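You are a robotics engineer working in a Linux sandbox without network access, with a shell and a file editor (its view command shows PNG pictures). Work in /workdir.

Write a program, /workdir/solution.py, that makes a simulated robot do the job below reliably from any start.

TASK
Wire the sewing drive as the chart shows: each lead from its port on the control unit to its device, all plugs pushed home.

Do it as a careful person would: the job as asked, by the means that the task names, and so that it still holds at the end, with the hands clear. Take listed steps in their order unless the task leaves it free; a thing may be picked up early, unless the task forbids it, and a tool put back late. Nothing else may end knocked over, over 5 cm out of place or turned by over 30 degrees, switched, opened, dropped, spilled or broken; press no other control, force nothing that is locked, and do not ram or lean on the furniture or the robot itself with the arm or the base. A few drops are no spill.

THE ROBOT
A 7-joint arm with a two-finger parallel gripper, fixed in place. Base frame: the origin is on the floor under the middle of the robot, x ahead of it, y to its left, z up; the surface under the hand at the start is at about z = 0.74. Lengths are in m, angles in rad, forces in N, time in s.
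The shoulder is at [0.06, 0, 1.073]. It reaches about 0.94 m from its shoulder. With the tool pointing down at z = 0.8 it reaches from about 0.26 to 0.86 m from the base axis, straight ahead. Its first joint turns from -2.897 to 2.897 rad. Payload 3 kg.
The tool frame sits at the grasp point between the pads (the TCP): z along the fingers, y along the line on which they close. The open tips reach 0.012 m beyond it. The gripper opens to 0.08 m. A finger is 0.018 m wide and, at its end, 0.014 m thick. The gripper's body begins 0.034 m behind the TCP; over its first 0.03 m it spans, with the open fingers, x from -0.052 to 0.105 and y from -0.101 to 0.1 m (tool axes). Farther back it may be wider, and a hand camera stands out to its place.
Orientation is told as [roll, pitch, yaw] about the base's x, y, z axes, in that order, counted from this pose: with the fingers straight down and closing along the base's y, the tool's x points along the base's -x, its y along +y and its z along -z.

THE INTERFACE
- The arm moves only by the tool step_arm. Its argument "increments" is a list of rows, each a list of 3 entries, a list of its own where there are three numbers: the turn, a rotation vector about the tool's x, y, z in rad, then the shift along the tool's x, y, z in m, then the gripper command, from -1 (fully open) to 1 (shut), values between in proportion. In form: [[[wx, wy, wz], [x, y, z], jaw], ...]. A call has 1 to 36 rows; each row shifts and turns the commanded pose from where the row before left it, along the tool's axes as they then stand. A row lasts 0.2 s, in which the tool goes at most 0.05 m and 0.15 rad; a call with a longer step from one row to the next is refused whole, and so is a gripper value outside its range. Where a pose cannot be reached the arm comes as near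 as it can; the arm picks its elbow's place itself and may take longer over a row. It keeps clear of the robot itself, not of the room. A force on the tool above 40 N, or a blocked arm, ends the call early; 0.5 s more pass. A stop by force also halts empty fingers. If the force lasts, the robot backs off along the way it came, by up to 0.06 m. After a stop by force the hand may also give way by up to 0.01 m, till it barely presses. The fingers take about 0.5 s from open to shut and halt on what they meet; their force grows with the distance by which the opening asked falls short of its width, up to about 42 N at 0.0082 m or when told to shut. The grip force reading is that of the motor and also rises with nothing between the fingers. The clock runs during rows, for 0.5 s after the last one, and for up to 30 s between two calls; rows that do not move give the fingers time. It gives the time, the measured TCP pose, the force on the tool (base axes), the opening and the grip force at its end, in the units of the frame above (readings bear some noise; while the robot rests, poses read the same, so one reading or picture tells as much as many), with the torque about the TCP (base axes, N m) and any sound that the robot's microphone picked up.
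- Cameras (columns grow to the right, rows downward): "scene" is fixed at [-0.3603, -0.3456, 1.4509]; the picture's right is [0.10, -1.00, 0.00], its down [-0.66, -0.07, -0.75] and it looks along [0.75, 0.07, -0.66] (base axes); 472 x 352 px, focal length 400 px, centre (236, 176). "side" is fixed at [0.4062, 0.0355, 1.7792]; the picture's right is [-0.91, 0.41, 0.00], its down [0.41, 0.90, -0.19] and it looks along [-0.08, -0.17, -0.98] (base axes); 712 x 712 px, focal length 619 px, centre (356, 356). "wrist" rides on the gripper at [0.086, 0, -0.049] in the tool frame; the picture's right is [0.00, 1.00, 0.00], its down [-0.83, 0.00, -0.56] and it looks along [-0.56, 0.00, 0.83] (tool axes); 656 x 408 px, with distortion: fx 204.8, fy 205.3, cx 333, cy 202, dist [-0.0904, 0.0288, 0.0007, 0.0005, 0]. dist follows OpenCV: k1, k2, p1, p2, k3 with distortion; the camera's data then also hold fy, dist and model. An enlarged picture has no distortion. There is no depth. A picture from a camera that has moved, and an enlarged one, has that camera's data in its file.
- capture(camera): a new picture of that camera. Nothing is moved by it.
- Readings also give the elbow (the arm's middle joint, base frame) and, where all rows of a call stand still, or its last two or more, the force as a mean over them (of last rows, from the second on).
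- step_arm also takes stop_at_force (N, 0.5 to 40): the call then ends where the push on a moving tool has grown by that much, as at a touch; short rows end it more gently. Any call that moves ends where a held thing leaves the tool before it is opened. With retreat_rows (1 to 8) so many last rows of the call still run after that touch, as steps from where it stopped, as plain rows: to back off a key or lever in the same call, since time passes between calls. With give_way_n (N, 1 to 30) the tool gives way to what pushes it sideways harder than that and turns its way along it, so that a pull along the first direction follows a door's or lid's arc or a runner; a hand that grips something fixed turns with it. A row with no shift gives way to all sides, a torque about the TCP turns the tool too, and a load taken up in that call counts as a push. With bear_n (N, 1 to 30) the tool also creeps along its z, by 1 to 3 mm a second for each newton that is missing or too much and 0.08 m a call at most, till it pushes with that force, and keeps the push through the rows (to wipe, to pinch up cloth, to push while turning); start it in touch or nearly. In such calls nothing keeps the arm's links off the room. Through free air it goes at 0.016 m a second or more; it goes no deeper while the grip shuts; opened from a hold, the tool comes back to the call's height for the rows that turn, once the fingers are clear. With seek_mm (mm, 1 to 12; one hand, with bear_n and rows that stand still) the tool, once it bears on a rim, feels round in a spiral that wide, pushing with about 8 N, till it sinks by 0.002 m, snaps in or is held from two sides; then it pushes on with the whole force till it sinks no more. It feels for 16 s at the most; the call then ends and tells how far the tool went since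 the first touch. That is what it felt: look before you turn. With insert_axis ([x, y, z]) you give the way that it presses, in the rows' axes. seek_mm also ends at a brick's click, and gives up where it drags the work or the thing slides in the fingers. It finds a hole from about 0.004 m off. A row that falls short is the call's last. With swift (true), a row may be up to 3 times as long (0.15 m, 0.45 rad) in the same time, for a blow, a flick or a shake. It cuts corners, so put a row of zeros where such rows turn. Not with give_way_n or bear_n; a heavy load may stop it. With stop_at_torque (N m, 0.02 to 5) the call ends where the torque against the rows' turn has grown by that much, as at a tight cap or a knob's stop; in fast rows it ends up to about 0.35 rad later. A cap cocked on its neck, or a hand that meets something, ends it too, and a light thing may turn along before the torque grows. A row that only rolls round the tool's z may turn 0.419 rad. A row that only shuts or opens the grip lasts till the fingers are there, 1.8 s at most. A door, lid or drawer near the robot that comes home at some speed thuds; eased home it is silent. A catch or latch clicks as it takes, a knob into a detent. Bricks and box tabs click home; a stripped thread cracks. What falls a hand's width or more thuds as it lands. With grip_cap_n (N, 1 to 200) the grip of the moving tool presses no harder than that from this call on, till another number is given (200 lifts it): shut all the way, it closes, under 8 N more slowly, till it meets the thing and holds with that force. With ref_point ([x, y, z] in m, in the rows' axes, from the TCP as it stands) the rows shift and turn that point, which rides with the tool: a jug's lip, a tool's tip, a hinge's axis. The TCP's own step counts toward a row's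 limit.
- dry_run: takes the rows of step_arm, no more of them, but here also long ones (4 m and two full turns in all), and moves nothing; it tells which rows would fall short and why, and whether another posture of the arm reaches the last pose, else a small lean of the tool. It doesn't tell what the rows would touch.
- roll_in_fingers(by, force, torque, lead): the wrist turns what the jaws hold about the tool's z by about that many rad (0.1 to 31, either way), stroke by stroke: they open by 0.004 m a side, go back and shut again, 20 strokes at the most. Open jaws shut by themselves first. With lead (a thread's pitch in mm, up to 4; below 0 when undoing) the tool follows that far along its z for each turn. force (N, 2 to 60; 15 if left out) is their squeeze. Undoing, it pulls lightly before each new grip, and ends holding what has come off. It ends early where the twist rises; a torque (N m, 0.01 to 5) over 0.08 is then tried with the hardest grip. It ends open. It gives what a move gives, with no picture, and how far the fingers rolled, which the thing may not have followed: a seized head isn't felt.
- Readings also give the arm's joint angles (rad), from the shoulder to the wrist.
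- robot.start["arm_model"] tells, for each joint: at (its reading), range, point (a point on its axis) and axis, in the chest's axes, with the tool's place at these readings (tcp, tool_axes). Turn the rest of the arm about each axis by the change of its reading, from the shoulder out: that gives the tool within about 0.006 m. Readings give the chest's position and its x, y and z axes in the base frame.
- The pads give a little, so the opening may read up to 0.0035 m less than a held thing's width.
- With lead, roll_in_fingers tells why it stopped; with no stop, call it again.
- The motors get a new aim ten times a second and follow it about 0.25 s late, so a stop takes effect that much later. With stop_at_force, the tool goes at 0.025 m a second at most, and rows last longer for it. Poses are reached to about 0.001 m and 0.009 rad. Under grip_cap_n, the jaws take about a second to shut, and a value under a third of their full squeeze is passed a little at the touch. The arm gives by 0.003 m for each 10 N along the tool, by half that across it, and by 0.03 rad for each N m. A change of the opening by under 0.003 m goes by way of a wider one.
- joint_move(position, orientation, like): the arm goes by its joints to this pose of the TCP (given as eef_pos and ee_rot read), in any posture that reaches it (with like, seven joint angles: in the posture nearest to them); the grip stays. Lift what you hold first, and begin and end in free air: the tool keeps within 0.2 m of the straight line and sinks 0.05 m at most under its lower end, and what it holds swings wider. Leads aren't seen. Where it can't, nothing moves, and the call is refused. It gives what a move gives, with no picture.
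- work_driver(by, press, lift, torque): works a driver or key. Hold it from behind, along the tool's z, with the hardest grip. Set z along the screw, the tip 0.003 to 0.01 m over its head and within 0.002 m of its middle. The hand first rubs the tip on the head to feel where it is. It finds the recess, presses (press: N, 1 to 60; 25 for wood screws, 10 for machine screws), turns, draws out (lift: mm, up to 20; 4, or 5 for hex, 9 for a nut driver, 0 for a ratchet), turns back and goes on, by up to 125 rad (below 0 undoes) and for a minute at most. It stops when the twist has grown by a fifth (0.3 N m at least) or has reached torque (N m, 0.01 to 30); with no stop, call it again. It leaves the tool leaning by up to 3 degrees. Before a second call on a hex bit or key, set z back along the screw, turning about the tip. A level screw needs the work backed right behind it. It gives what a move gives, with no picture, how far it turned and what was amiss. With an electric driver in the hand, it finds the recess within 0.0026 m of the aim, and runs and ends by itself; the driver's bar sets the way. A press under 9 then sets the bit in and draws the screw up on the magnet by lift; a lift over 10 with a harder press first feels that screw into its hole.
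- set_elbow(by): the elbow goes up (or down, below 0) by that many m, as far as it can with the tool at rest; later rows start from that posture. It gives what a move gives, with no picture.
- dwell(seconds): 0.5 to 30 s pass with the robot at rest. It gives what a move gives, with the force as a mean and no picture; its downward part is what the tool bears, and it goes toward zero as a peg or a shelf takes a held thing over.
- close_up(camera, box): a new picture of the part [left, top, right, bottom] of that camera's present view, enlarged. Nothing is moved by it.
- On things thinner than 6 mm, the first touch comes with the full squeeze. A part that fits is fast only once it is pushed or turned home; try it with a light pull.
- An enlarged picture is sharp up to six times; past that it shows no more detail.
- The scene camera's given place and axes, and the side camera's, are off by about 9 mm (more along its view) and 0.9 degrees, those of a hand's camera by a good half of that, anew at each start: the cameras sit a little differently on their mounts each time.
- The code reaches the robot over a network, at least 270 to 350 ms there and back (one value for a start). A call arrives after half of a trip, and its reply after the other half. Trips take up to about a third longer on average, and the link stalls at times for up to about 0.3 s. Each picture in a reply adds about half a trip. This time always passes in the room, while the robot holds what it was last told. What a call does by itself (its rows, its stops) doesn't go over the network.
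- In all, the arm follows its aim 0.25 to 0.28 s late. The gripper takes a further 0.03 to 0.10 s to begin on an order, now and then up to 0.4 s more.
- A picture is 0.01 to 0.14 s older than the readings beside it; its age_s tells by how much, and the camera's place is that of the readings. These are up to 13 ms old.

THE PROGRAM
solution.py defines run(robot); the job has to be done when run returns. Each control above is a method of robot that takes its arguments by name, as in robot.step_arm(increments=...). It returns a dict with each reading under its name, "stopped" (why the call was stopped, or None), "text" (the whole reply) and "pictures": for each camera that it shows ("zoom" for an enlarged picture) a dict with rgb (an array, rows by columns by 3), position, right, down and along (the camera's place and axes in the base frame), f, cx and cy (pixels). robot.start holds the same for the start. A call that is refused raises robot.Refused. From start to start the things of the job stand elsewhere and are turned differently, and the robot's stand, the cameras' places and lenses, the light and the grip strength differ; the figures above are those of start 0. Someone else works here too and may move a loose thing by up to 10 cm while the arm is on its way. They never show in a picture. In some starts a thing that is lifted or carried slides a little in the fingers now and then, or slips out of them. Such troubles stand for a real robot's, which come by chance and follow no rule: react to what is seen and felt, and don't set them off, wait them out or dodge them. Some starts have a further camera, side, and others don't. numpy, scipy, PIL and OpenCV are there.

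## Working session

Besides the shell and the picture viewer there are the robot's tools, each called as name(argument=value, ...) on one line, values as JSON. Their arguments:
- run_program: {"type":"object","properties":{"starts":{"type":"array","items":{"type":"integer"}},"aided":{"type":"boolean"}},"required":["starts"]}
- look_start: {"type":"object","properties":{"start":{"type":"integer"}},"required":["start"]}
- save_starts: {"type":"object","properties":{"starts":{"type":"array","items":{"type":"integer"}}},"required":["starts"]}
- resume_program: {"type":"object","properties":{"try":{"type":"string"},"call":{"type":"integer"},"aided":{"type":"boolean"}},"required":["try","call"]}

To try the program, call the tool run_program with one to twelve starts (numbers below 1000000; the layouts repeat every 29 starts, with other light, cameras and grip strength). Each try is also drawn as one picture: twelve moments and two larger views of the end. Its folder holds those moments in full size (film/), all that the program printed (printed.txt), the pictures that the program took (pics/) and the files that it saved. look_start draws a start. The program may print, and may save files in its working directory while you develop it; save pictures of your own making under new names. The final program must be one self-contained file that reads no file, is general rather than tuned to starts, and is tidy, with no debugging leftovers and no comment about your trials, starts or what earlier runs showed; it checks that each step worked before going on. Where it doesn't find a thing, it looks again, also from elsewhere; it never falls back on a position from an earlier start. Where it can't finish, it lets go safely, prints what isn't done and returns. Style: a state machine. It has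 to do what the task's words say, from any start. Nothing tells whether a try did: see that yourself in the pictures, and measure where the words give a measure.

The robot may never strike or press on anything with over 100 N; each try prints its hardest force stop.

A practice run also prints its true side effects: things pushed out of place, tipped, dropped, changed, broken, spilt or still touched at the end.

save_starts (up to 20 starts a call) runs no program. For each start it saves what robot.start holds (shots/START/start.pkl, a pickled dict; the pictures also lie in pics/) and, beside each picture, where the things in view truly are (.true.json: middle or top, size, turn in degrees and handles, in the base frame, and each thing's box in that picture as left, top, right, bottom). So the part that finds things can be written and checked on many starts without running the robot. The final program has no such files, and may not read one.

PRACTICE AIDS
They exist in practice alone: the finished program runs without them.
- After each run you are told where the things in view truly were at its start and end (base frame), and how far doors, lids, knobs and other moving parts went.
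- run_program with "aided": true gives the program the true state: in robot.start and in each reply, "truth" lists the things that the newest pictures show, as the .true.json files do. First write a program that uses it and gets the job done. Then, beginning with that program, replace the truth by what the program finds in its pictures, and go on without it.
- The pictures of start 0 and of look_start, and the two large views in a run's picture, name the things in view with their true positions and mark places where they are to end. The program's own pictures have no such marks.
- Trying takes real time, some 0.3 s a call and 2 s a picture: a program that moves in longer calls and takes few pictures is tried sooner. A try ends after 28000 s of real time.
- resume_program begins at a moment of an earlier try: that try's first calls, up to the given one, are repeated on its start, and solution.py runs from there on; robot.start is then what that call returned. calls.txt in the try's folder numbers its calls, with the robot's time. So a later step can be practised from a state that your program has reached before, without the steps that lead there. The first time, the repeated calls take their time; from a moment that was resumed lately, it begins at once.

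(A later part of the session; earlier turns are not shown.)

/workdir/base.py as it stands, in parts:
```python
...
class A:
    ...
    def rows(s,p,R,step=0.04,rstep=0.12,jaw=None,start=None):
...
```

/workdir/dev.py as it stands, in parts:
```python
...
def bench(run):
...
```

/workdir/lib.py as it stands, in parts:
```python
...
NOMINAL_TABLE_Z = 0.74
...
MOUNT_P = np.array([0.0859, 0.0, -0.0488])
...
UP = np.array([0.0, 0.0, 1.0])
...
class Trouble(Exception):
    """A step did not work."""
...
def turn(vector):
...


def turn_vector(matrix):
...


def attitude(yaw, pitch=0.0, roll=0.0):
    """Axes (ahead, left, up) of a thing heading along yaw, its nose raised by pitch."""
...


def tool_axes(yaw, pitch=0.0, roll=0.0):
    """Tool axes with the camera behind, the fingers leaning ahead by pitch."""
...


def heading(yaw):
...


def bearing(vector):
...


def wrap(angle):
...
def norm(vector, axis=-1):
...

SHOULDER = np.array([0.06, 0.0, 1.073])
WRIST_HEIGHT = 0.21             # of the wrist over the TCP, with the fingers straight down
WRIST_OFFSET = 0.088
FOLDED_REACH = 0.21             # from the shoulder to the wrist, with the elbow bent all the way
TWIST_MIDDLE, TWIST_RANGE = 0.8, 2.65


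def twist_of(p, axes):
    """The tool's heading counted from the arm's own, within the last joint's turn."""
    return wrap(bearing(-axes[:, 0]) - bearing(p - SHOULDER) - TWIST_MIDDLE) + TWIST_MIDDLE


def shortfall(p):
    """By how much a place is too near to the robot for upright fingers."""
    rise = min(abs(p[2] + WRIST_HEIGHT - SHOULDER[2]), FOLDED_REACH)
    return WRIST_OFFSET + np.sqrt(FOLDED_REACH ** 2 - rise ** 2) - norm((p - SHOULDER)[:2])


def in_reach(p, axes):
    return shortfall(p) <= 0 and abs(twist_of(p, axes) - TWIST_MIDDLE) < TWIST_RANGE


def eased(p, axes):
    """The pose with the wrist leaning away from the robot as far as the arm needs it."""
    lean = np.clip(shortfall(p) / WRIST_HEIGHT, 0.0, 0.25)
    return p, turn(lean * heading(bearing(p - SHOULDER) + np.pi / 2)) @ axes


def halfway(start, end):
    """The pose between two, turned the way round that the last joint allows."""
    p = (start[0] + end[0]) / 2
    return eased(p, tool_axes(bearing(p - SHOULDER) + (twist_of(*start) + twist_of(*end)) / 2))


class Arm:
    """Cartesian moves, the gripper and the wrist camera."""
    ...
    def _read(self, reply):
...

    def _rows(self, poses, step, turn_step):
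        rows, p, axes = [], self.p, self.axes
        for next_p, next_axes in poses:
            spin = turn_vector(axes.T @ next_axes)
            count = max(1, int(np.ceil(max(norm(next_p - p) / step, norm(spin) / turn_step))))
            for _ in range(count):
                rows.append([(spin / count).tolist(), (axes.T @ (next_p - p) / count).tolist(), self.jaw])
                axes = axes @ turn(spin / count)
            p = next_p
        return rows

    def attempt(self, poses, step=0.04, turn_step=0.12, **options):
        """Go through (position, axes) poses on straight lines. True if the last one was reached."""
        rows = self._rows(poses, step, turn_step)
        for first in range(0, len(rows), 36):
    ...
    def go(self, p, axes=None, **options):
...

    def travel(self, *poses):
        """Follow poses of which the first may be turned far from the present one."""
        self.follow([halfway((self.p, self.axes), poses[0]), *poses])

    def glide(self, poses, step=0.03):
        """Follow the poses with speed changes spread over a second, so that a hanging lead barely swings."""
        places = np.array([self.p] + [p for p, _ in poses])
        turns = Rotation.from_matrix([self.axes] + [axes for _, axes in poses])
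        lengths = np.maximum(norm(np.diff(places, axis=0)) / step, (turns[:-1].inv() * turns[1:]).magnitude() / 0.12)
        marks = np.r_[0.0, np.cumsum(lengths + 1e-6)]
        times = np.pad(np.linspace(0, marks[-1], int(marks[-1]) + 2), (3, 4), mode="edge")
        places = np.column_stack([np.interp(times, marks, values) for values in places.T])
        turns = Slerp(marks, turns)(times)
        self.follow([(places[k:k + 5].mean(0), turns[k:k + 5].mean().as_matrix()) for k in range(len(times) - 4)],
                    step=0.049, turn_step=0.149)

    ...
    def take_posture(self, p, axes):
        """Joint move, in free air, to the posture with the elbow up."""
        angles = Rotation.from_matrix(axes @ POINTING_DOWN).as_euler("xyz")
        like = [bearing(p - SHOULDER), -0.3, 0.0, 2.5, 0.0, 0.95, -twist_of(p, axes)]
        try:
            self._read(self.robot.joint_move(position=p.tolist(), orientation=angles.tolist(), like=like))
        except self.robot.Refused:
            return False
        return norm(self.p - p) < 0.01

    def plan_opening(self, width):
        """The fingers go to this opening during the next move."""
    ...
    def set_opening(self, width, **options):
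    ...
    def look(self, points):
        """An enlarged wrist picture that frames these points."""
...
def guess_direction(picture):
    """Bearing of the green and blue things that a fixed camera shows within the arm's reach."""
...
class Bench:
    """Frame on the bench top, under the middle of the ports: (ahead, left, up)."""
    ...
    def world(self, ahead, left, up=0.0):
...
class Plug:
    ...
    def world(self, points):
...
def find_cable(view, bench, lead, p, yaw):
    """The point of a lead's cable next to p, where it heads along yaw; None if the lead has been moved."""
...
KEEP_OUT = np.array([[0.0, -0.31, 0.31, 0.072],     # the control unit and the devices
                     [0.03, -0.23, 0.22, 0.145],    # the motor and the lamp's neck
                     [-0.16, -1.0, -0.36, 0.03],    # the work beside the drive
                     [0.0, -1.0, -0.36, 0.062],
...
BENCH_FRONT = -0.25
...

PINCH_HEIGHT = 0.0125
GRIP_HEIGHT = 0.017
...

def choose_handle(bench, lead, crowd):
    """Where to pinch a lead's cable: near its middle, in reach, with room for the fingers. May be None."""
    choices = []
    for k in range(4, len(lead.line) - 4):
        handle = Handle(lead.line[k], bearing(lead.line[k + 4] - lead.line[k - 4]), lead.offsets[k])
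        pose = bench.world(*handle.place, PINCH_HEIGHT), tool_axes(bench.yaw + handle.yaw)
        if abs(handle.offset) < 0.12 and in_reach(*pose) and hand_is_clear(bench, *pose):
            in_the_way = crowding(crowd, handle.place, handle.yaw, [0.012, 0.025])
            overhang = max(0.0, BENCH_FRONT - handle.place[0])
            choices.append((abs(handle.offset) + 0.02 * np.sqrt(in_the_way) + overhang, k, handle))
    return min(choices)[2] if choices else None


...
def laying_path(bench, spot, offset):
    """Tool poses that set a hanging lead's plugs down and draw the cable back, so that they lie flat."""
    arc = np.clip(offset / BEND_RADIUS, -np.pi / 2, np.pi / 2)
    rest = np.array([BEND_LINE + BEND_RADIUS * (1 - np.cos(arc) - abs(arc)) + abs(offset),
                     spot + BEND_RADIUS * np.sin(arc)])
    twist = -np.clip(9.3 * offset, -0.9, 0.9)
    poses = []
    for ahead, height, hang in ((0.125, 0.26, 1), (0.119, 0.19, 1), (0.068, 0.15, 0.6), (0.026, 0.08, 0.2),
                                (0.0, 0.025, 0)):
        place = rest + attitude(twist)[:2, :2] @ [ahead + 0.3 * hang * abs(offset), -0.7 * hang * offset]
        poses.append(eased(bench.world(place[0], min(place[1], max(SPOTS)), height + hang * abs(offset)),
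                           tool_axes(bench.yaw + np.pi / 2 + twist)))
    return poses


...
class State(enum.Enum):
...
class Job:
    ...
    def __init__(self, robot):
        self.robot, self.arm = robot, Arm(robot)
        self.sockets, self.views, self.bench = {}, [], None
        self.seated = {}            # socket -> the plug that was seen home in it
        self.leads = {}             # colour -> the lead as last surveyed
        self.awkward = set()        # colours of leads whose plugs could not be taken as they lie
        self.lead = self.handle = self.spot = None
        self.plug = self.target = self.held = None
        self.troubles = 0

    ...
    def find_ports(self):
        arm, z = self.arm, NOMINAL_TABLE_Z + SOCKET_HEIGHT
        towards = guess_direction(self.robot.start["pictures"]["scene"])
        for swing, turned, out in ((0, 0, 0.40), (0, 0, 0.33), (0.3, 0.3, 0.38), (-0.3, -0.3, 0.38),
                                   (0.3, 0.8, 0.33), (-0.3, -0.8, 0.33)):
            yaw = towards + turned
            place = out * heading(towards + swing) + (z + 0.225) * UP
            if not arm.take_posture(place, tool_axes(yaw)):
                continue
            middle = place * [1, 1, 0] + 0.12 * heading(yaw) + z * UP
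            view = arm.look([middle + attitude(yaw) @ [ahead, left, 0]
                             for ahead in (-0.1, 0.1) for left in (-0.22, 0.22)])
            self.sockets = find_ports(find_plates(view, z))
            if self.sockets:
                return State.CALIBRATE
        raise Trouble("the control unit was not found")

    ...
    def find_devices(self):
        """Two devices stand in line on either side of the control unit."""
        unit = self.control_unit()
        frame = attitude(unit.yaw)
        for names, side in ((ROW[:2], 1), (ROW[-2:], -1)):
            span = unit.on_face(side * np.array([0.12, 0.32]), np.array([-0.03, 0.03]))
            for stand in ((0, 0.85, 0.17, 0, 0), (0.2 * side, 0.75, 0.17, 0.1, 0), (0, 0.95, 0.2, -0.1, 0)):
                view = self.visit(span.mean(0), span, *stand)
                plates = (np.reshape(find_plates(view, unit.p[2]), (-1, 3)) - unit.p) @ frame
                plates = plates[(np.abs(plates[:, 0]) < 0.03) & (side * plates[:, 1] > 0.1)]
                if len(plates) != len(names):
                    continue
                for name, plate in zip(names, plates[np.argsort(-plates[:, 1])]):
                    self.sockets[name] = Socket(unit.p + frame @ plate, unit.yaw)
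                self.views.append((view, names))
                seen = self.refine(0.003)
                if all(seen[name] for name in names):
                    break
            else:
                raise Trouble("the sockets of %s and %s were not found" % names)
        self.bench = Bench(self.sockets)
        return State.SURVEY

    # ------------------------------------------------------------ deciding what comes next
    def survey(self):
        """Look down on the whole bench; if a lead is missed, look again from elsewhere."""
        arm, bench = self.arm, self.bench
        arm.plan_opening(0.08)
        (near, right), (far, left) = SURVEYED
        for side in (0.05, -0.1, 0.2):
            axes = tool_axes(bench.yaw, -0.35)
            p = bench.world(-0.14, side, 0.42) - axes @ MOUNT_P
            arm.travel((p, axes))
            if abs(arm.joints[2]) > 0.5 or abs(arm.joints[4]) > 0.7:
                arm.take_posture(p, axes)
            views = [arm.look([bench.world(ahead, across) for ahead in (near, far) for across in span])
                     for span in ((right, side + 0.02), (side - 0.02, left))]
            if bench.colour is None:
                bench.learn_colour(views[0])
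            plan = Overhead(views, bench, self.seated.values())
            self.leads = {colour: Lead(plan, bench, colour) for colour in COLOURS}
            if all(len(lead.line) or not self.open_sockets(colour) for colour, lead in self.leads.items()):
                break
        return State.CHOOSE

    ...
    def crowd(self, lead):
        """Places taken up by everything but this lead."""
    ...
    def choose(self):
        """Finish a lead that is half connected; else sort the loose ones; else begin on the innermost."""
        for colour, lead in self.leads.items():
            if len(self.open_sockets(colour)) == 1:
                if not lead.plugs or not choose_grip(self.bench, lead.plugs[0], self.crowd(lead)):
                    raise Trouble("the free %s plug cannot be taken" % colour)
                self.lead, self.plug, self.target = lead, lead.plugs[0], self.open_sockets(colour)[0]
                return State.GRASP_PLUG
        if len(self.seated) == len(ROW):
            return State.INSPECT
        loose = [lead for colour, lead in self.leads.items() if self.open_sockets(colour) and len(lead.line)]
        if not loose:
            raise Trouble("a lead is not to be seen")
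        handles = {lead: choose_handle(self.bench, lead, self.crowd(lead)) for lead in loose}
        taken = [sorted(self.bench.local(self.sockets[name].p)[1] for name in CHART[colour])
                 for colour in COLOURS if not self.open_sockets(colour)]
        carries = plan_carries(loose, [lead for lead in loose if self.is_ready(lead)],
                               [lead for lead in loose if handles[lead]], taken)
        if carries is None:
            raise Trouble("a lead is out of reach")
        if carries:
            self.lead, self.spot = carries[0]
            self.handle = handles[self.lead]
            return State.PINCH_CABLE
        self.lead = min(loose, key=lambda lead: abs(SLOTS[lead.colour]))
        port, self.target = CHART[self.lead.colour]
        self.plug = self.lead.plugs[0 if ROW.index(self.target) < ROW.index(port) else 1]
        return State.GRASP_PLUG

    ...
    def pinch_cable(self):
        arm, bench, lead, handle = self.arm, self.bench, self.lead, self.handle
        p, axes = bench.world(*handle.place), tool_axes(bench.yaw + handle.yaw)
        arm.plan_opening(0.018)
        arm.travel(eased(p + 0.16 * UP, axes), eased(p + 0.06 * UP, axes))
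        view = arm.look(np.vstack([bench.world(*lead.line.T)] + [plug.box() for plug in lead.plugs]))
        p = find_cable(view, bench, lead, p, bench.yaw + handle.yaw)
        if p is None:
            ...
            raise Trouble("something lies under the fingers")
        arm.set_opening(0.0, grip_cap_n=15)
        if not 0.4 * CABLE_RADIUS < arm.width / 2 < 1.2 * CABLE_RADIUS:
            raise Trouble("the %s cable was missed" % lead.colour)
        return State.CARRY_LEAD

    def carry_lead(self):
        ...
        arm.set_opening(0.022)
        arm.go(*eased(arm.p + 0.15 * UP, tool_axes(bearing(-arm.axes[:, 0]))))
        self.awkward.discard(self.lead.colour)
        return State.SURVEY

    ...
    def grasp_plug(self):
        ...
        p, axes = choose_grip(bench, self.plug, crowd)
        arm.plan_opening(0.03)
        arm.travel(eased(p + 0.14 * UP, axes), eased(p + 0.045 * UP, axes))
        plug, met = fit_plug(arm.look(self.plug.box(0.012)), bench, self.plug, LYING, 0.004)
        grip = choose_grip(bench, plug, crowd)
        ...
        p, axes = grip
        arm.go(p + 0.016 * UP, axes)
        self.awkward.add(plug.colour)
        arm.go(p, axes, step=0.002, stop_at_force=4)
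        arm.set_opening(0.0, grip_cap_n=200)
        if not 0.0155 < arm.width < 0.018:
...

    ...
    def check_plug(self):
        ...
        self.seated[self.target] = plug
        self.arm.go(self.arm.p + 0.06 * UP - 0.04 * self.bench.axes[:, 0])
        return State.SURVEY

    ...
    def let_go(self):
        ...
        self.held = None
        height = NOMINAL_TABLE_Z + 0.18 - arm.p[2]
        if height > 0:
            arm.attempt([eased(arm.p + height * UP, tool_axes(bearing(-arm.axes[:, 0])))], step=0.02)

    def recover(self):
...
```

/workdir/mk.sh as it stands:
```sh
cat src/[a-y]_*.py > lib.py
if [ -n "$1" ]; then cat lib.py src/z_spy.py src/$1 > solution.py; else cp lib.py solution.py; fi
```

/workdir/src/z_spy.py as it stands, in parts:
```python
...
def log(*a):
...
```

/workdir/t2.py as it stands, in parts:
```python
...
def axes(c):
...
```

```bash
cd /workdir && cat runs/012_start6/log.txt
```

```text
joint                  err [ 0.  -0.4  0.3] [-0. -5. -2.] q [ 0.78 -0.5   0.02  2.66  0.01  0.98  0.09]
   dwell               err [ 0.3 -0.   0.1] [-0. -4. -1.] q [ 0.78 -0.5   0.02  2.65  0.01  0.98  0.09]
   dwell               err [ 0.3 -0.   0.1] [-0. -4. -1.] q [ 0.78 -0.5   0.02  2.65  0.01  0.98  0.09]
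   dwell               err [ 0.3 -0.   0.1] [-0. -4. -1.] q [ 0.78 -0.5   0.02  2.65  0.01  0.98  0.09]
fast far               err [ 1.8 -1.1 -1.6] [-5.  2. -2.] q [ 1.16 -0.04  0.12  2.63  0.01  0.55 -0.92]
   dwell               err [ 2.3 -1.4 -1.2] [-4. -2.  2.] q [ 1.16 -0.04  0.12  2.63  0.01  0.55 -0.92]
   dwell               err [ 2.3 -1.4 -1.2] [-4. -0.  2.] q [ 1.16 -0.04  0.12  2.63  0.01  0.55 -0.92]
   dwell               err [ 2.3 -1.4 -1.2] [-4. -0.  2.] q [ 1.16 -0.04  0.12  2.63  0.01  0.55 -0.92]
fast down              err [-0.5 -0.3  0.2] [-4. -0.  2.] q [ 1.17  0.26  0.1   2.62 -0.09  0.26 -0.84]
fast down2             err [ 1.9 -1.6 -1.1] [-5. -0.  2.] q [ 1.18  0.35  0.08  2.6  -0.13  0.2  -0.82]
slow force             err [-0.4 -1.   0.3] [-4. -0.  2.] q [ 1.19  0.38  0.07  2.6  -0.13  0.18 -0.81]
   dwell               err [-0.3 -0.9  0.5] [-4. -0.  2.] q [ 1.19  0.38  0.07  2.6  -0.13  0.18 -0.81]
   dwell               err [-0.3 -0.9  0.5] [-4. -0.  2.] q [ 1.19  0.38  0.07  2.6  -0.13  0.18 -0.81]
up                     err [ 1.8 -2.4  0.2] [-4. -2.  2.] q [ 1.15 -0.04  0.14  2.64  0.02  0.55 -0.93]
back                   err [ 2.2  0.1 -0.7] [-2. -0.  4.] q [ 0.77 -0.49  0.03  2.65  0.02  0.98  0.09]
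far                    err [ 0.7  0.7 -1.2] [ 2.  7. -0.] q [ 1.15 -0.04  0.15  2.63 -0.    0.55 -0.9 ]
back                   err [ 0.8  0.9 -1.6] [-2.  2.  1.] q [ 0.77 -0.49  0.03  2.65  0.02  0.98  0.09]
   dwell               err [ 0.6  0.9 -2.1] [-2.  2. -1.] q [ 0.77 -0.49  0.03  2.65  0.02  0.98  0.09]
   dwell               err [ 0.7  0.8 -2. ] [-2.  2. -1.] q [ 0.77 -0.49  0.03  2.65  0.02  0.98  0.09]
   dwell               err [ 0.6  0.9 -2.1] [-2.  2. -1.] q [ 0.77 -0.49  0.03  2.65  0.02  0.98  0.09]
short -0.004525047973943097
joint                  err [-0.2 -0.1  0.4] [0. 1. 2.] q [ 0.84 -0.47 -0.48  3.03 -0.35  0.69 -2.39]
   dwell               err [-0.2 -0.1  0.4] [0. 1. 3.] q [ 0.84 -0.47 -0.48  3.03 -0.35  0.69 -2.39]
hover                  err [ 0.8 -0.6  3.5] [ 4. -2.  3.] q [ 1.87 -0.08 -1.54  3.03 -0.41  0.21 -2.36]
   dwell               err [ 0.7 -0.4  3.4] [ 2. -2.  1.] q [ 1.87 -0.08 -1.54  3.03 -0.41  0.21 -2.36]
low                    err [ 0.7 -0.4 33.4] [-38. -73.   1.] q [ 1.87 -0.08 -1.54  3.03 -0.41  0.21 -2.36]
   dwell               err [ 0.7 -0.4 33.4] [-38. -73.   1.] q [ 1.87 -0.08 -1.54  3.03 -0.41  0.21 -2.36]
up                     err [ 8.8 -2.1 34.2] [-38. -67.   1.] q [ 1.28 -0.7  -0.94  2.9  -0.64  1.04 -2.14]
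joint                  err [ 0.3 -0.   0.2] [ 2.  2. -3.] q [ 0.78 -0.49  0.02  2.65  0.01  0.99  0.09]
short -0.010181026013812322
joint                  err [ 0.2 -0.   0.3] [-2.  3. -3.] q [ 1.2  -0.46 -0.47  3.03 -0.35  0.65 -1.2 ]
   dwell               err [ 0.3 -0.2  0.4] [-4.  3.  0.] q [ 1.2  -0.46 -0.47  3.03 -0.35  0.66 -1.19]
hover                  err [ 0.9 -0.2  5.2] [ 1. -1.  2.] q [ 2.26 -0.07 -1.57  3.03 -0.45  0.18 -1.13]
   dwell               err [ 0.7 -0.5  5.1] [ 1. -1.  2.] q [ 2.26 -0.07 -1.57  3.03 -0.45  0.18 -1.13]
low                    err [ 0.7 -0.5 35.1] [-54.   7.   2.] q [ 2.26 -0.07 -1.57  3.03 -0.45  0.18 -1.13]
   dwell               err [ 0.7 -0.5 35.1] [-54.   7.   2.] q [ 2.26 -0.07 -1.57  3.03 -0.45  0.18 -1.13]
up                     err [ 7.3  1.2 34.7] [-56.   6.   2.] q [ 1.63 -0.73 -0.94  2.92 -0.68  1.   -0.93]
joint                  err [-0.1 -0.4 -0.3] [-4. -2.  4.] q [ 0.78 -0.5   0.02  2.65  0.01  0.98  0.09]
short -0.030971136949367817
joint                  err [-0.2  0.7 -0.5] [-0.  4.  2.] q [ 0.67 -0.41  0.44  3.03  0.35  0.52 -0.53]
   dwell               err [ 0.2  0.5 -0.2] [-0.  4.  4.] q [ 0.67 -0.41  0.44  3.03  0.35  0.52 -0.52]
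hover                  err [-0.3  0.9  1.3] [2. 0. 4.] q [ 0.42  0.06  0.48  3.   -0.34  0.09 -0.06]
   dwell               err [0.  0.9 1.2] [2. 0. 3.] q [ 0.42  0.06  0.48  3.   -0.34  0.09 -0.06]
low                    err [ 0.6 -0.   1.2] [2. 0. 3.] q [ 0.8   0.22 -0.02  2.92 -0.85 -0.    0.33]
   dwell               err [ 0.6 -0.   1.3] [2. 0. 3.] q [ 0.8   0.22 -0.02  2.92 -0.85 -0.    0.33]
up                     err [-0.1 -0.8 -0.2] [ 2. -2.  3.] q [ 0.48 -0.46  0.69  3.02  0.56  0.56 -0.67]
joint                  err [ 0.3 -0.4  0.5] [ 0. -2.  2.] q [ 0.78 -0.5   0.02  2.65  0.01  0.98  0.09]
glide                  err [-0.3  0.5  0. ] [-2. -0.  1.] q [ 1.16 -0.04  0.13  2.64  0.01  0.55 -0.92]
   dwell               err [-0.3  0.5  0. ] [-4. -0.  1.] q [ 1.16 -0.04  0.13  2.64  0.01  0.55 -0.92]
glide                  err [-1.2 -2.  -0.2] [-4. -0.  1.] q [ 1.16  0.26  0.1   2.63 -0.1   0.26 -0.84]
   dwell               err [-1.  -2.   0.1] [-4. -0.  1.] q [ 1.16  0.26  0.1   2.63 -0.1   0.26 -0.84]
glide                  err [0.4 1.4 0.5] [ 7. -2. -0.] q [ 1.23  0.34  0.04  2.6  -0.1   0.19 -0.83]
   dwell               err [0.3 1.4 0.8] [ 7. -2. -0.] q [ 1.23  0.34  0.04  2.6  -0.1   0.19 -0.83]
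```

```bash
cd /workdir && cat > src/z_dev6.py <<'EOF'
def run(robot):
    arm=Arm(robot); yaw=guess_direction(robot.start['pictures']['scene'])
    A=attitude(yaw); rng=np.random.default_rng(0)
    def P(r,l,h): return A@[r,l,0]+(0.74+h)*UP
    R=tool_axes(yaw,0.1); arm.take_posture(P(0.45,0.1,0.2),R)
    aim=[P(0.45,0.1,0.2)]; last=[np.zeros(3)]
    def mv(tag,d,**kw):
        arm.p,arm.axes=aim[0],R; aim[0]=aim[0]+A@np.array(d)*1e-3
        arm.attempt([(aim[0],R)],**kw); e=(arm.p-aim[0])@A*1e3
        log('%-8s'%tag,'%-14s'%str(d),'err',e.round(1),'change',(e-last[0]).round(1),(turn_vector(R.T@arm.axes)*1e3).round(0)); last[0]=e
    mv('fast',[0,0,-80])
    for d in ([0,0,-1],[0,0,-1],[0,0,1],[0,.5,0],[0,-.5,0],[1,0,0],[0,0,-3],[0,0,-3],[3,0,0],[0,0,-8],[8,0,0],[0,0,-16],[-16,0,0],[0,0,0],[0,0,16]): mv('plain',d)
    for d in ([0,0,-8],[8,0,0],[0,0,-16],[-16,0,0],[0,0,24],[16,0,0]): mv('1mm',d,step=0.001)
    for d in ([0,0,-8],[8,0,0],[0,0,-16],[-16,0,0],[0,0,24],[0,0,-2],[2,0,0]): mv('1mm+F',d,step=0.001,stop_at_force=8)
    for d in ([0,0,-16],[0,0,16],[0,0,-16],[0,0,16]): mv('4mm',d,step=0.004)
EOF
sh mk.sh z_dev6.py
```

```text
(no output)
```

run_program(starts=[6], aided=true)

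```text
start 6: the program ran to its end; ended at 73 s after 34 calls; force stops 0; side effects: none; picture: runs/013_start6/film.png
truly, at the start (base frame, m): green lead middle [0.368, 0.192, 0.743]; green plug middle [0.358, 0.305, 0.748], turned -30.0 degrees; green plug middle [0.47, 0.239, 0.748], turned -30.0 degrees; yellow lead middle [0.076, 0.556, 0.743]; yellow plug middle [0.115, 0.661, 0.748], turned -56.0 degrees; yellow plug middle [0.188, 0.553, 0.748], turned -56.0 degrees; red lead middle [0.471, 0.057, 0.743]; red plug middle [0.476, 0.17, 0.748], turned -37.0 degrees; red plug middle [0.579, 0.091, 0.748], turned -37.0 degrees; blue lead middle [0.193, 0.383, 0.743]; blue plug middle [0.268, 0.466, 0.748], turned -78.0 degrees; blue plug middle [0.295, 0.339, 0.748], turned -78.0 degrees; wiring chart middle [0.599, 0.61, 0.873], turned -46.0 degrees
truly, at the end (base frame, m): green lead middle [0.368, 0.192, 0.743]; green plug middle [0.358, 0.305, 0.748], turned -30.0 degrees; green plug middle [0.47, 0.239, 0.748], turned -30.0 degrees; yellow lead middle [0.076, 0.556, 0.743]; yellow plug middle [0.115, 0.661, 0.748], turned -56.0 degrees; yellow plug middle [0.188, 0.553, 0.748], turned -56.0 degrees; red lead middle [0.471, 0.057, 0.743]; red plug middle [0.476, 0.17, 0.748], turned -37.0 degrees; red plug middle [0.579, 0.091, 0.748], turned -37.0 degrees; blue lead middle [0.193, 0.383, 0.743]; blue plug middle [0.268, 0.466, 0.748], turned -78.0 degrees; blue plug middle [0.295, 0.339, 0.748], turned -78.0 degrees; wiring chart middle [0.599, 0.61, 0.873], turned -46.0 degrees
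```

```bash
cd /workdir && cat runs/013_start6/log.txt
```

```text
fast     [0, 0, -80]    err [-0.9 -0.5 -1.6] change [-0.9 -0.5 -1.6] [ 2. -0. -1.]
plain    [0, 0, -1]     err [-0.8 -0.5 -1.3] change [0.1 0.  0.3] [ 2. -1. -1.]
plain    [0, 0, -1]     err [ 0.7 -0.4 -1.5] change [ 1.5  0.1 -0.2] [ 2. -0. -1.]
plain    [0, 0, 1]      err [-0.8 -0.6 -0.2] change [-1.5 -0.2  1.3] [ 2. -1. -1.]
plain    [0, 0.5, 0]    err [-0.7 -1.1 -0.2] change [ 0.1 -0.4  0. ] [ 2. -0. -1.]
plain    [0, -0.5, 0]   err [ 0.1 -1.2 -0.5] change [ 0.8 -0.1 -0.3] [ 2. -0. -1.]
plain    [1, 0, 0]      err [ 0.4 -1.4  0.4] change [ 0.3 -0.2  0.9] [ 2. -0. -1.]
plain    [0, 0, -3]     err [-0.2 -0.3  0.2] change [-0.5  1.1 -0.2] [ 2. -1. -1.]
plain    [0, 0, -3]     err [-0.5 -0.5  0.5] change [-0.3 -0.2  0.3] [ 2.  1. -3.]
plain    [3, 0, 0]      err [ 0.2  0.  -0.3] change [ 0.7  0.5 -0.8] [ 2.  1. -3.]
plain    [0, 0, -8]     err [-0.5 -0.8 -0.3] change [-0.7 -0.8  0. ] [ 2. -2. -1.]
plain    [8, 0, 0]      err [-0.4 -0.1 -0.3] change [0.1 0.8 0. ] [ 2. -0. -1.]
plain    [0, 0, -16]    err [ 0.6 -1.3  0.4] change [ 1.  -1.3  0.7] [ 2. -0. -1.]
plain    [-16, 0, 0]    err [-0.5 -0.7 -0.4] change [-1.1  0.6 -0.8] [ 2. -1. -3.]
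plain    [0, 0, 0]      err [-0.4 -0.8 -0.5] change [ 0.  -0.1 -0.1] [ 2. -0. -1.]
plain    [0, 0, 16]     err [ 0.1 -1.3 -0.4] change [ 0.5 -0.5  0.1] [ 1. -0. -3.]
1mm      [0, 0, -8]     err [ 0.1 -0.3  0.2] change [0.1 1.  0.6] [ 2. -1. -1.]
1mm      [8, 0, 0]      err [ 0.3  0.2 -0.1] change [ 0.1  0.5 -0.3] [ 2. -0. -1.]
1mm      [0, 0, -16]    err [-0.1 -0.1  0.4] change [-0.4 -0.3  0.5] [ 2. -1. -1.]
1mm      [-16, 0, 0]    err [0.4 1.  0.8] change [0.5 1.1 0.4] [ 2. -1. -2.]
1mm      [0, 0, 24]     err [0.2 0.2 1.9] change [-0.1 -0.8  1.1] [ 2. -1. -1.]
1mm      [16, 0, 0]     err [-0.7  0.1  1.1] change [-0.9 -0.1 -0.8] [ 2. -0. -1.]
1mm+F    [0, 0, -8]     err [-0.7  0.1  1.3] change [0.  0.  0.2] [ 2. -1. -1.]
1mm+F    [8, 0, 0]      err [-0.6  1.1  1. ] change [ 0.1  1.  -0.3] [ 2. -0. -1.]
1mm+F    [0, 0, -16]    err [ 0.2 -0.9  2.7] change [ 0.8 -2.   1.7] [ 2. -0. -1.]
1mm+F    [-16, 0, 0]    err [-0.3 -0.2  1.5] change [-0.5  0.7 -1.2] [ 2. -1. -1.]
1mm+F    [0, 0, 24]     err [0.5 0.  3.4] change [0.8 0.2 1.9] [ 2. -1. -1.]
1mm+F    [0, 0, -2]     err [ 0.6 -0.3  4.2] change [ 0.1 -0.3  0.8] [ 2. -1. -1.]
1mm+F    [2, 0, 0]      err [ 1.2 -0.2  4.3] change [0.5 0.1 0.1] [ 2. -1. -1.]
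4mm      [0, 0, -16]    err [-0.6 -0.2  3.9] change [-1.8  0.1 -0.4] [ 2. -0. -1.]
4mm      [0, 0, 16]     err [1.4 0.2 3.2] change [ 2.   0.3 -0.7] [ 2. -1. -1.]
4mm      [0, 0, -16]    err [-0.  -0.6  3.5] change [-1.4 -0.8  0.3] [ 2. -1. -1.]
4mm      [0, 0, 16]     err [-1.2  0.6  4.4] change [-1.2  1.2  0.9] [ 2. -1. -1.]
```

```bash
cd /workdir && python - <<'EOF'
s=open('src/b_arm.py').read()
i=s.index("SHOULDER = np.array"); j=s.index("def halfway")
s=s[:i]+'''SHOULDER = np.array([0.06, 0.0, 1.073])
WRIST = np.array([0.088, 0.21])             # the wrist lies this far behind and above the TCP
TIGHTEST_FOLD, EASY_FOLD = 0.222, 0.265     # from the shoulder to the wrist
TWIST_MIDDLE, TWIST_RANGE = 0.8, 2.6        # the last joint's turn


def twist_of(p, axes):
    """The tool's heading counted from the arm's own."""
    return wrap(bearing(-axes[:, 0]) - bearing(p - SHOULDER) - TWIST_MIDDLE) + TWIST_MIDDLE


def lean_and_fold(p):
    """Near the robot the wrist leans outward to unfold the arm; at the bench top it stays upright."""
    leans = np.linspace(0, np.clip(6 * (p[2] - NOMINAL_TABLE_Z - 0.014), 0.0, 0.3), 16)
    cos, sin = np.cos(leans), np.sin(leans)
    folds = np.hypot(norm((p - SHOULDER)[:2]) + WRIST @ [-cos, sin], p[2] - SHOULDER[2] + WRIST @ [sin, cos])
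    best = np.argmax(np.minimum(folds, EASY_FOLD))
    return leans[best], folds[best]


def in_reach(p, axes):
    return lean_and_fold(p)[1] > TIGHTEST_FOLD and abs(twist_of(p, axes) - TWIST_MIDDLE) < TWIST_RANGE


def eased(p, axes):
    """The pose with the lean that the arm needs there."""
    return p, turn(lean_and_fold(p)[0] * heading(bearing(p - SHOULDER) + np.pi / 2)) @ axes


'''+s[j:]
i=s.index("    def travel("); j=s.index("    def glide(")
s=s[:i]+'''    def lower(self, p, axes, tolerance):
        """Come down to a pose in ever shorter moves, since each may miss its aim a little."""
        for _ in range(6):
            above = self.p[2] - p[2]
            if above < tolerance or not self.attempt([(p + (above > 0.002) * above / 4 * UP, axes)],
                                                     step=0.002, stop_at_force=3):
                break
        if self.p[2] - p[2] > 0.0025:
            raise Trouble("something lies under the fingers")

    def rise(self, height):
        return self.attempt([eased(self.p + height * UP, tool_axes(bearing(-self.axes[:, 0])))], step=0.025)

'''+s[j:]
s=s.replace('''            p = next_p
        return rows
''','''            p = next_p
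        spin, shift, _ = rows.pop()
        shares = (0.55, 0.3, 0.15) if norm(shift) > 0.003 else (1.0,)
        return rows + [[np.multiply(spin, share).tolist(), np.multiply(shift, share).tolist(), self.jaw]
                       for share in shares]
''')
s=s.replace('''    def _rows(self, poses, step, turn_step):
''','''    def _rows(self, poses, step, turn_step):
        """Rows for step_arm that slow down at the end."""
''')
s=s.replace('''        try:
            self._read(self.robot.joint_move(position=p.tolist(), orientation=angles.tolist(), like=like))
        except self.robot.Refused:
            return False
        return norm(self.p - p) < 0.01
''','''        self._read(self.robot.joint_move(position=p.tolist(), orientation=angles.tolist(), like=like))
        if norm(self.p - p) > 0.01:
            raise Trouble("a move was cut short")
''')
open('src/b_arm.py','w').write(s)

s=open('src/f_plans.py').read()
s=s.replace('''                     [0.03, -0.23, 0.22, 0.145],    # the motor and the lamp's neck
''','''                     [0.03, 0.13, 0.22, 0.095],     # the motor
                     [0.036, -0.23, -0.15, 0.145],  # the lamp's neck
''')
s=s.replace("PINCH_HEIGHT = 0.0125","PINCH_HEIGHT = 0.013")
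s=s.replace("def choose_handle(bench, lead, crowd):","def choose_handle(bench, lead, crowd, missed):")
s=s.replace('''            choices.append((abs(handle.offset) + 0.02 * np.sqrt(in_the_way) + overhang, k, handle))''',
'''            misses = sum(norm(handle.place - place) < 0.025 for place in missed)
            choices.append((abs(handle.offset) + 0.02 * np.sqrt(in_the_way) + overhang + 0.04 * misses, k, handle))''')
s=s.replace('''(0.026, 0.08, 0.2),
                                (0.0, 0.025, 0)):''','''(0.026, 0.08, 0.2),
                                (0.01, 0.05, 0.1), (0.0, 0.025, 0)):''')
s=s.replace('''                           tool_axes(bench.yaw + np.pi / 2 + twist)))
    return poses''','''                           tool_axes(bench.yaw + np.pi / 2 + twist)))
    return [pose for pose in poses if in_reach(*pose)]''')
open('src/f_plans.py','w').write(s)

s=open('src/g_job.py').read()
s=s.replace('''            if not arm.take_posture(place, tool_axes(yaw)):
                continue
''','''            try:
                arm.take_posture(place, tool_axes(yaw))
            except self.robot.Refused:
                continue
''')
s=s.replace('''        self.bench = Bench(self.sockets)
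''','''        self.bench = Bench(self.sockets)
        self.arm.rise(0.08)
''')
s=s.replace('''        arm.plan_opening(0.08)
        (near, right)''','''        (near, right)''')
s=s.replace('''            p = bench.world(-0.14, side, 0.42) - axes @ MOUNT_P
            arm.travel((p, axes))
            if abs(arm.joints[2]) > 0.5 or abs(arm.joints[4]) > 0.7:
                arm.take_posture(p, axes)
''','''            arm.take_posture(bench.world(-0.14, side, 0.42) - axes @ MOUNT_P, axes)
''')
s=s.replace("choose_handle(self.bench, lead, self.crowd(lead))","choose_handle(self.bench, lead, self.crowd(lead), self.missed)")
s=s.replace('''        self.lead = self.handle''','''        self.missed = []            # places where pinching a cable has failed
        self.lead = self.handle''')
i=s.index("        arm.plan_opening(0.018)"); j=s.index("        arm.set_opening(0.0, grip_cap_n=15)")
s=s[:i]+'''        self.missed.append(handle.place)
        arm.take_posture(*eased(p + 0.17 * UP, axes))
        arm.plan_opening(0.018)
        arm.go(*eased(p + 0.06 * UP, axes))
        view = arm.look([p + side * axes[:, 1] for side in (-0.03, 0.03)] + list(bench.world(*lead.line.T))
                        + [plug.p for plug in lead.plugs])
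        p = find_cable(view, bench, lead, p, bench.yaw + handle.yaw)
        if p is None:
            raise Trouble("the %s lead is no longer where it was" % lead.colour)
        sag = 0.003 if handle.place[0] < BENCH_FRONT - 0.028 else 0.0
        arm.go(*eased(p + 0.032 * UP, axes), step=0.015)
        arm.lower(p + (PINCH_HEIGHT - sag) * UP, axes, 0.0006)
'''+s[j:]
s=s.replace('''was missed" % lead.colour)
        return State.CARRY_LEAD''','''was missed" % lead.colour)
        self.missed.clear()
        return State.CARRY_LEAD''')
s=s.replace('''        arm.go(*eased(arm.p + 0.15 * UP, tool_axes(bearing(-arm.axes[:, 0]))))
''','''        arm.rise(0.14)
''')
s=s.replace('''        arm.plan_opening(0.03)
        arm.travel(eased(p + 0.14 * UP, axes), eased(p + 0.045 * UP, axes))
''','''        arm.take_posture(*eased(p + 0.15 * UP, axes))
        arm.plan_opening(0.03)
        arm.go(*eased(p + 0.045 * UP, axes))
''')
s=s.replace('''        arm.go(p + 0.016 * UP, axes)
        self.awkward.add(plug.colour)
        arm.go(p, axes, step=0.002, stop_at_force=4)
''','''        arm.go(p + 0.016 * UP, axes, step=0.015)
        self.awkward.add(plug.colour)
        arm.lower(p, axes, 0.0015)
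''')
s=s.replace("self.arm.go(self.arm.p + 0.06 * UP - 0.04 * self.bench.axes[:, 0])","self.arm.go(self.arm.p + 0.1 * UP - 0.04 * self.bench.axes[:, 0])")
s=s.replace('''        height = NOMINAL_TABLE_Z + 0.18 - arm.p[2]
        if height > 0:
            arm.attempt([eased(arm.p + height * UP, tool_axes(bearing(-arm.axes[:, 0])))], step=0.02)
''','''        if arm.p[2] < NOMINAL_TABLE_Z + 0.17:
            arm.rise(NOMINAL_TABLE_Z + 0.18 - arm.p[2])
''')
open('src/g_job.py','w').write(s)
EOF
sh mk.sh z_dev5.py && python -c "
import lib,numpy as np
for r in (.235,.26,.285,.32):
    print(r,[np.round(lib.lean_and_fold(np.array([.06+r,0,.74+h])),3).tolist() for h in (.013,.025,.032,.05,.08,.12,.17,.26)])"
```

```text
0.235 [[0.0, 0.184], [0.066, 0.186], [0.108, 0.189], [0.216, 0.203], [0.3, 0.215], [0.3, 0.213], [0.3, 0.222], [0.3, 0.263]]
0.26 [[0.0, 0.204], [0.066, 0.208], [0.108, 0.212], [0.216, 0.227], [0.3, 0.239], [0.3, 0.238], [0.3, 0.246], [0.22, 0.267]]
0.285 [[0.0, 0.226], [0.066, 0.23], [0.108, 0.235], [0.216, 0.251], [0.3, 0.264], [0.3, 0.263], [0.28, 0.266], [0.12, 0.266]]
0.32 [[0.0, 0.257], [0.066, 0.263], [0.094, 0.266], [0.13, 0.267], [0.16, 0.268], [0.16, 0.267], [0.14, 0.268], [0.0, 0.269]]
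```

run_program(starts=[0,6,8], aided=true)

```text
start 0: the program ran to its end; ended at 630 s after 335 calls; force stops 1, the hardest at 40 N; side effects: none; picture: runs/014_start0/film.png
truly, at the start (base frame, m): green lead middle [0.211, -0.243, 0.743]; green plug middle [0.317, -0.207, 0.748], turned -106.0 degrees; green plug middle [0.281, -0.332, 0.748], turned -106.0 degrees; yellow lead middle [0.423, -0.004, 0.743]; yellow plug middle [0.53, -0.038, 0.748], turned -144.0 degrees; yellow plug middle [0.425, -0.115, 0.748], turned -144.0 degrees; red lead middle [0.037, -0.31, 0.741]; red plug middle [0.143, -0.274, 0.748], turned -106.0 degrees; red plug middle [0.107, -0.399, 0.748], turned -106.0 degrees; blue lead middle [0.367, -0.049, 0.744]; blue plug middle [0.469, -0.097, 0.748], turned -150.0 degrees; blue plug middle [0.354, -0.16, 0.748], turned -151.0 degrees; heel strap middle [0.145, -0.626, 0.771], turned -135.0 degrees; pink footbed middle [0.057, -0.516, 0.762], turned -135.0 degrees; instep strap middle [0.097, -0.695, 0.774], turned -135.0 degrees; cork midsole middle [-0.007, -0.58, 0.766], turned -135.0 degrees
truly, at the end (base frame, m): green lead middle [0.472, -0.089, 0.767]; green plug middle [0.601, -0.071, 0.776], turned -135.0 degrees; green plug middle [0.454, -0.219, 0.776], turned -135.0 degrees; yellow lead middle [0.299, -0.256, 0.76]; yellow plug middle [0.421, -0.249, 0.776], turned -135.0 degrees; yellow plug middle [0.292, -0.377, 0.776], turned -135.0 degrees; red lead middle [0.404, -0.153, 0.761]; red plug middle [0.531, -0.142, 0.776], turned -135.0 degrees; red plug middle [0.391, -0.281, 0.776], turned -135.0 degrees; blue lead middle [0.233, -0.326, 0.763]; blue plug middle [0.359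, -0.311, 0.776], turned -135.0 degrees; blue plug middle [0.218, -0.452, 0.776], turned -135.0 degrees; pink footbed middle [0.057, -0.516, 0.762], turned -135.0 degrees; heel strap middle [0.145, -0.626, 0.771], turned -135.0 degrees; cork midsole middle [-0.007, -0.58, 0.766], turned -135.0 degrees; instep strap middle [0.097, -0.695, 0.774], turned -135.0 degrees
T 44 PINCH_CABLE the blue cable was missed
END 8 1 335

start 6: the program ran to its end; ended at 546 s after 271 calls; force stops 0; side effects: none; picture: runs/014_start6/film.png
truly, at the start (base frame, m): green lead middle [0.368, 0.192, 0.743]; green plug middle [0.358, 0.305, 0.748], turned -30.0 degrees; green plug middle [0.47, 0.239, 0.748], turned -30.0 degrees; yellow lead middle [0.076, 0.556, 0.743]; yellow plug middle [0.115, 0.661, 0.748], turned -56.0 degrees; yellow plug middle [0.188, 0.553, 0.748], turned -56.0 degrees; red lead middle [0.471, 0.057, 0.743]; red plug middle [0.476, 0.17, 0.748], turned -37.0 degrees; red plug middle [0.579, 0.091, 0.748], turned -37.0 degrees; blue lead middle [0.193, 0.383, 0.743]; blue plug middle [0.268, 0.466, 0.748], turned -78.0 degrees; blue plug middle [0.295, 0.339, 0.748], turned -78.0 degrees; wiring chart middle [0.599, 0.61, 0.873], turned -46.0 degrees
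truly, at the end (base frame, m): green lead middle [0.105, 0.494, 0.743]; green plug middle [0.152, 0.576, 0.748], turned -67.0 degrees; green plug middle [0.184, 0.541, 0.748], turned -20.0 degrees; yellow lead middle [0.397, 0.3, 0.76]; yellow plug middle [0.39, 0.421, 0.776], turned -45.0 degrees; yellow plug middle [0.519, 0.293, 0.776], turned -45.0 degrees; red lead middle [0.297, 0.405, 0.757]; red plug middle [0.283, 0.531, 0.776], turned -45.0 degrees; red plug middle [0.423, 0.391, 0.776], turned -45.0 degrees; blue lead middle [0.485, 0.171, 0.752]; blue plug middle [0.518, 0.205, 0.748], turned -105.0 degrees; blue plug middle [0.593, 0.218, 0.776], turned -44.0 degrees; wiring chart middle [0.599, 0.61, 0.873], turned -46.0 degrees
T 254 CHOOSE the free blue plug cannot be taken
T 258 CHOOSE the free blue plug cannot be taken
T 262 CHOOSE the free blue plug cannot be taken
T 266 CHOOSE the free blue plug cannot be taken
T 270 CHOOSE the free blue plug cannot be taken
Not done: the green lead is not plugged into treadle.
Not done: the green lead is not plugged into A.
Not done: the blue lead is not plugged into D.
END 5 5 271

start 8: the program ran to its end; ended at 713 s after 336 calls; force stops 0; side effects: none; picture: runs/014_start8/film.png
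truly, at the start (base frame, m): green lead middle [0.203, -0.249, 0.745]; green plug middle [0.302, -0.252, 0.748], turned -137.0 degrees; green plug middle [0.247, -0.362, 0.748], turned -129.0 degrees; yellow lead middle [0.394, -0.014, 0.743]; yellow plug middle [0.495, -0.062, 0.748], turned -151.0 degrees; yellow plug middle [0.381, -0.125, 0.748], turned -151.0 degrees; red lead middle [0.018, -0.482, 0.743]; red plug middle [0.131, -0.493, 0.748], turned -130.0 degrees; red plug middle [0.046, -0.592, 0.748], turned -130.0 degrees; blue lead middle [0.214, -0.256, 0.743]; blue plug middle [0.293, -0.334, 0.748], turned -169.0 degrees; blue plug middle [0.163, -0.358, 0.748], turned -173.0 degrees
truly, at the end (base frame, m): green lead middle [0.38, -0.072, 0.745]; green plug middle [0.473, -0.113, 0.748], turned -155.0 degrees; green plug middle [0.414, -0.152, 0.748], turned -104.0 degrees; yellow lead middle [0.194, -0.361, 0.761]; yellow plug middle [0.315, -0.355, 0.776], turned -135.0 degrees; yellow plug middle [0.186, -0.483, 0.776], turned -135.0 degrees; red lead middle [0.298, -0.26, 0.761]; red plug middle [0.424, -0.248, 0.776], turned -135.0 degrees; red plug middle [0.285, -0.387, 0.776], turned -135.0 degrees; blue lead middle [0.062, -0.45, 0.753]; blue plug middle [0.104, -0.483, 0.748], turned 176.0 degrees; blue plug middle [0.112, -0.558, 0.776], turned -135.0 degrees
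T 319 CHOOSE the free blue plug cannot be taken
T 323 CHOOSE the free blue plug cannot be taken
T 327 CHOOSE the free blue plug cannot be taken
T 331 CHOOSE the free blue plug cannot be taken
T 335 CHOOSE the free blue plug cannot be taken
Not done: the green lead is not plugged into treadle.
Not done: the green lead is not plugged into A.
Not done: the blue lead is not plugged into D.
END 5 5 336
```

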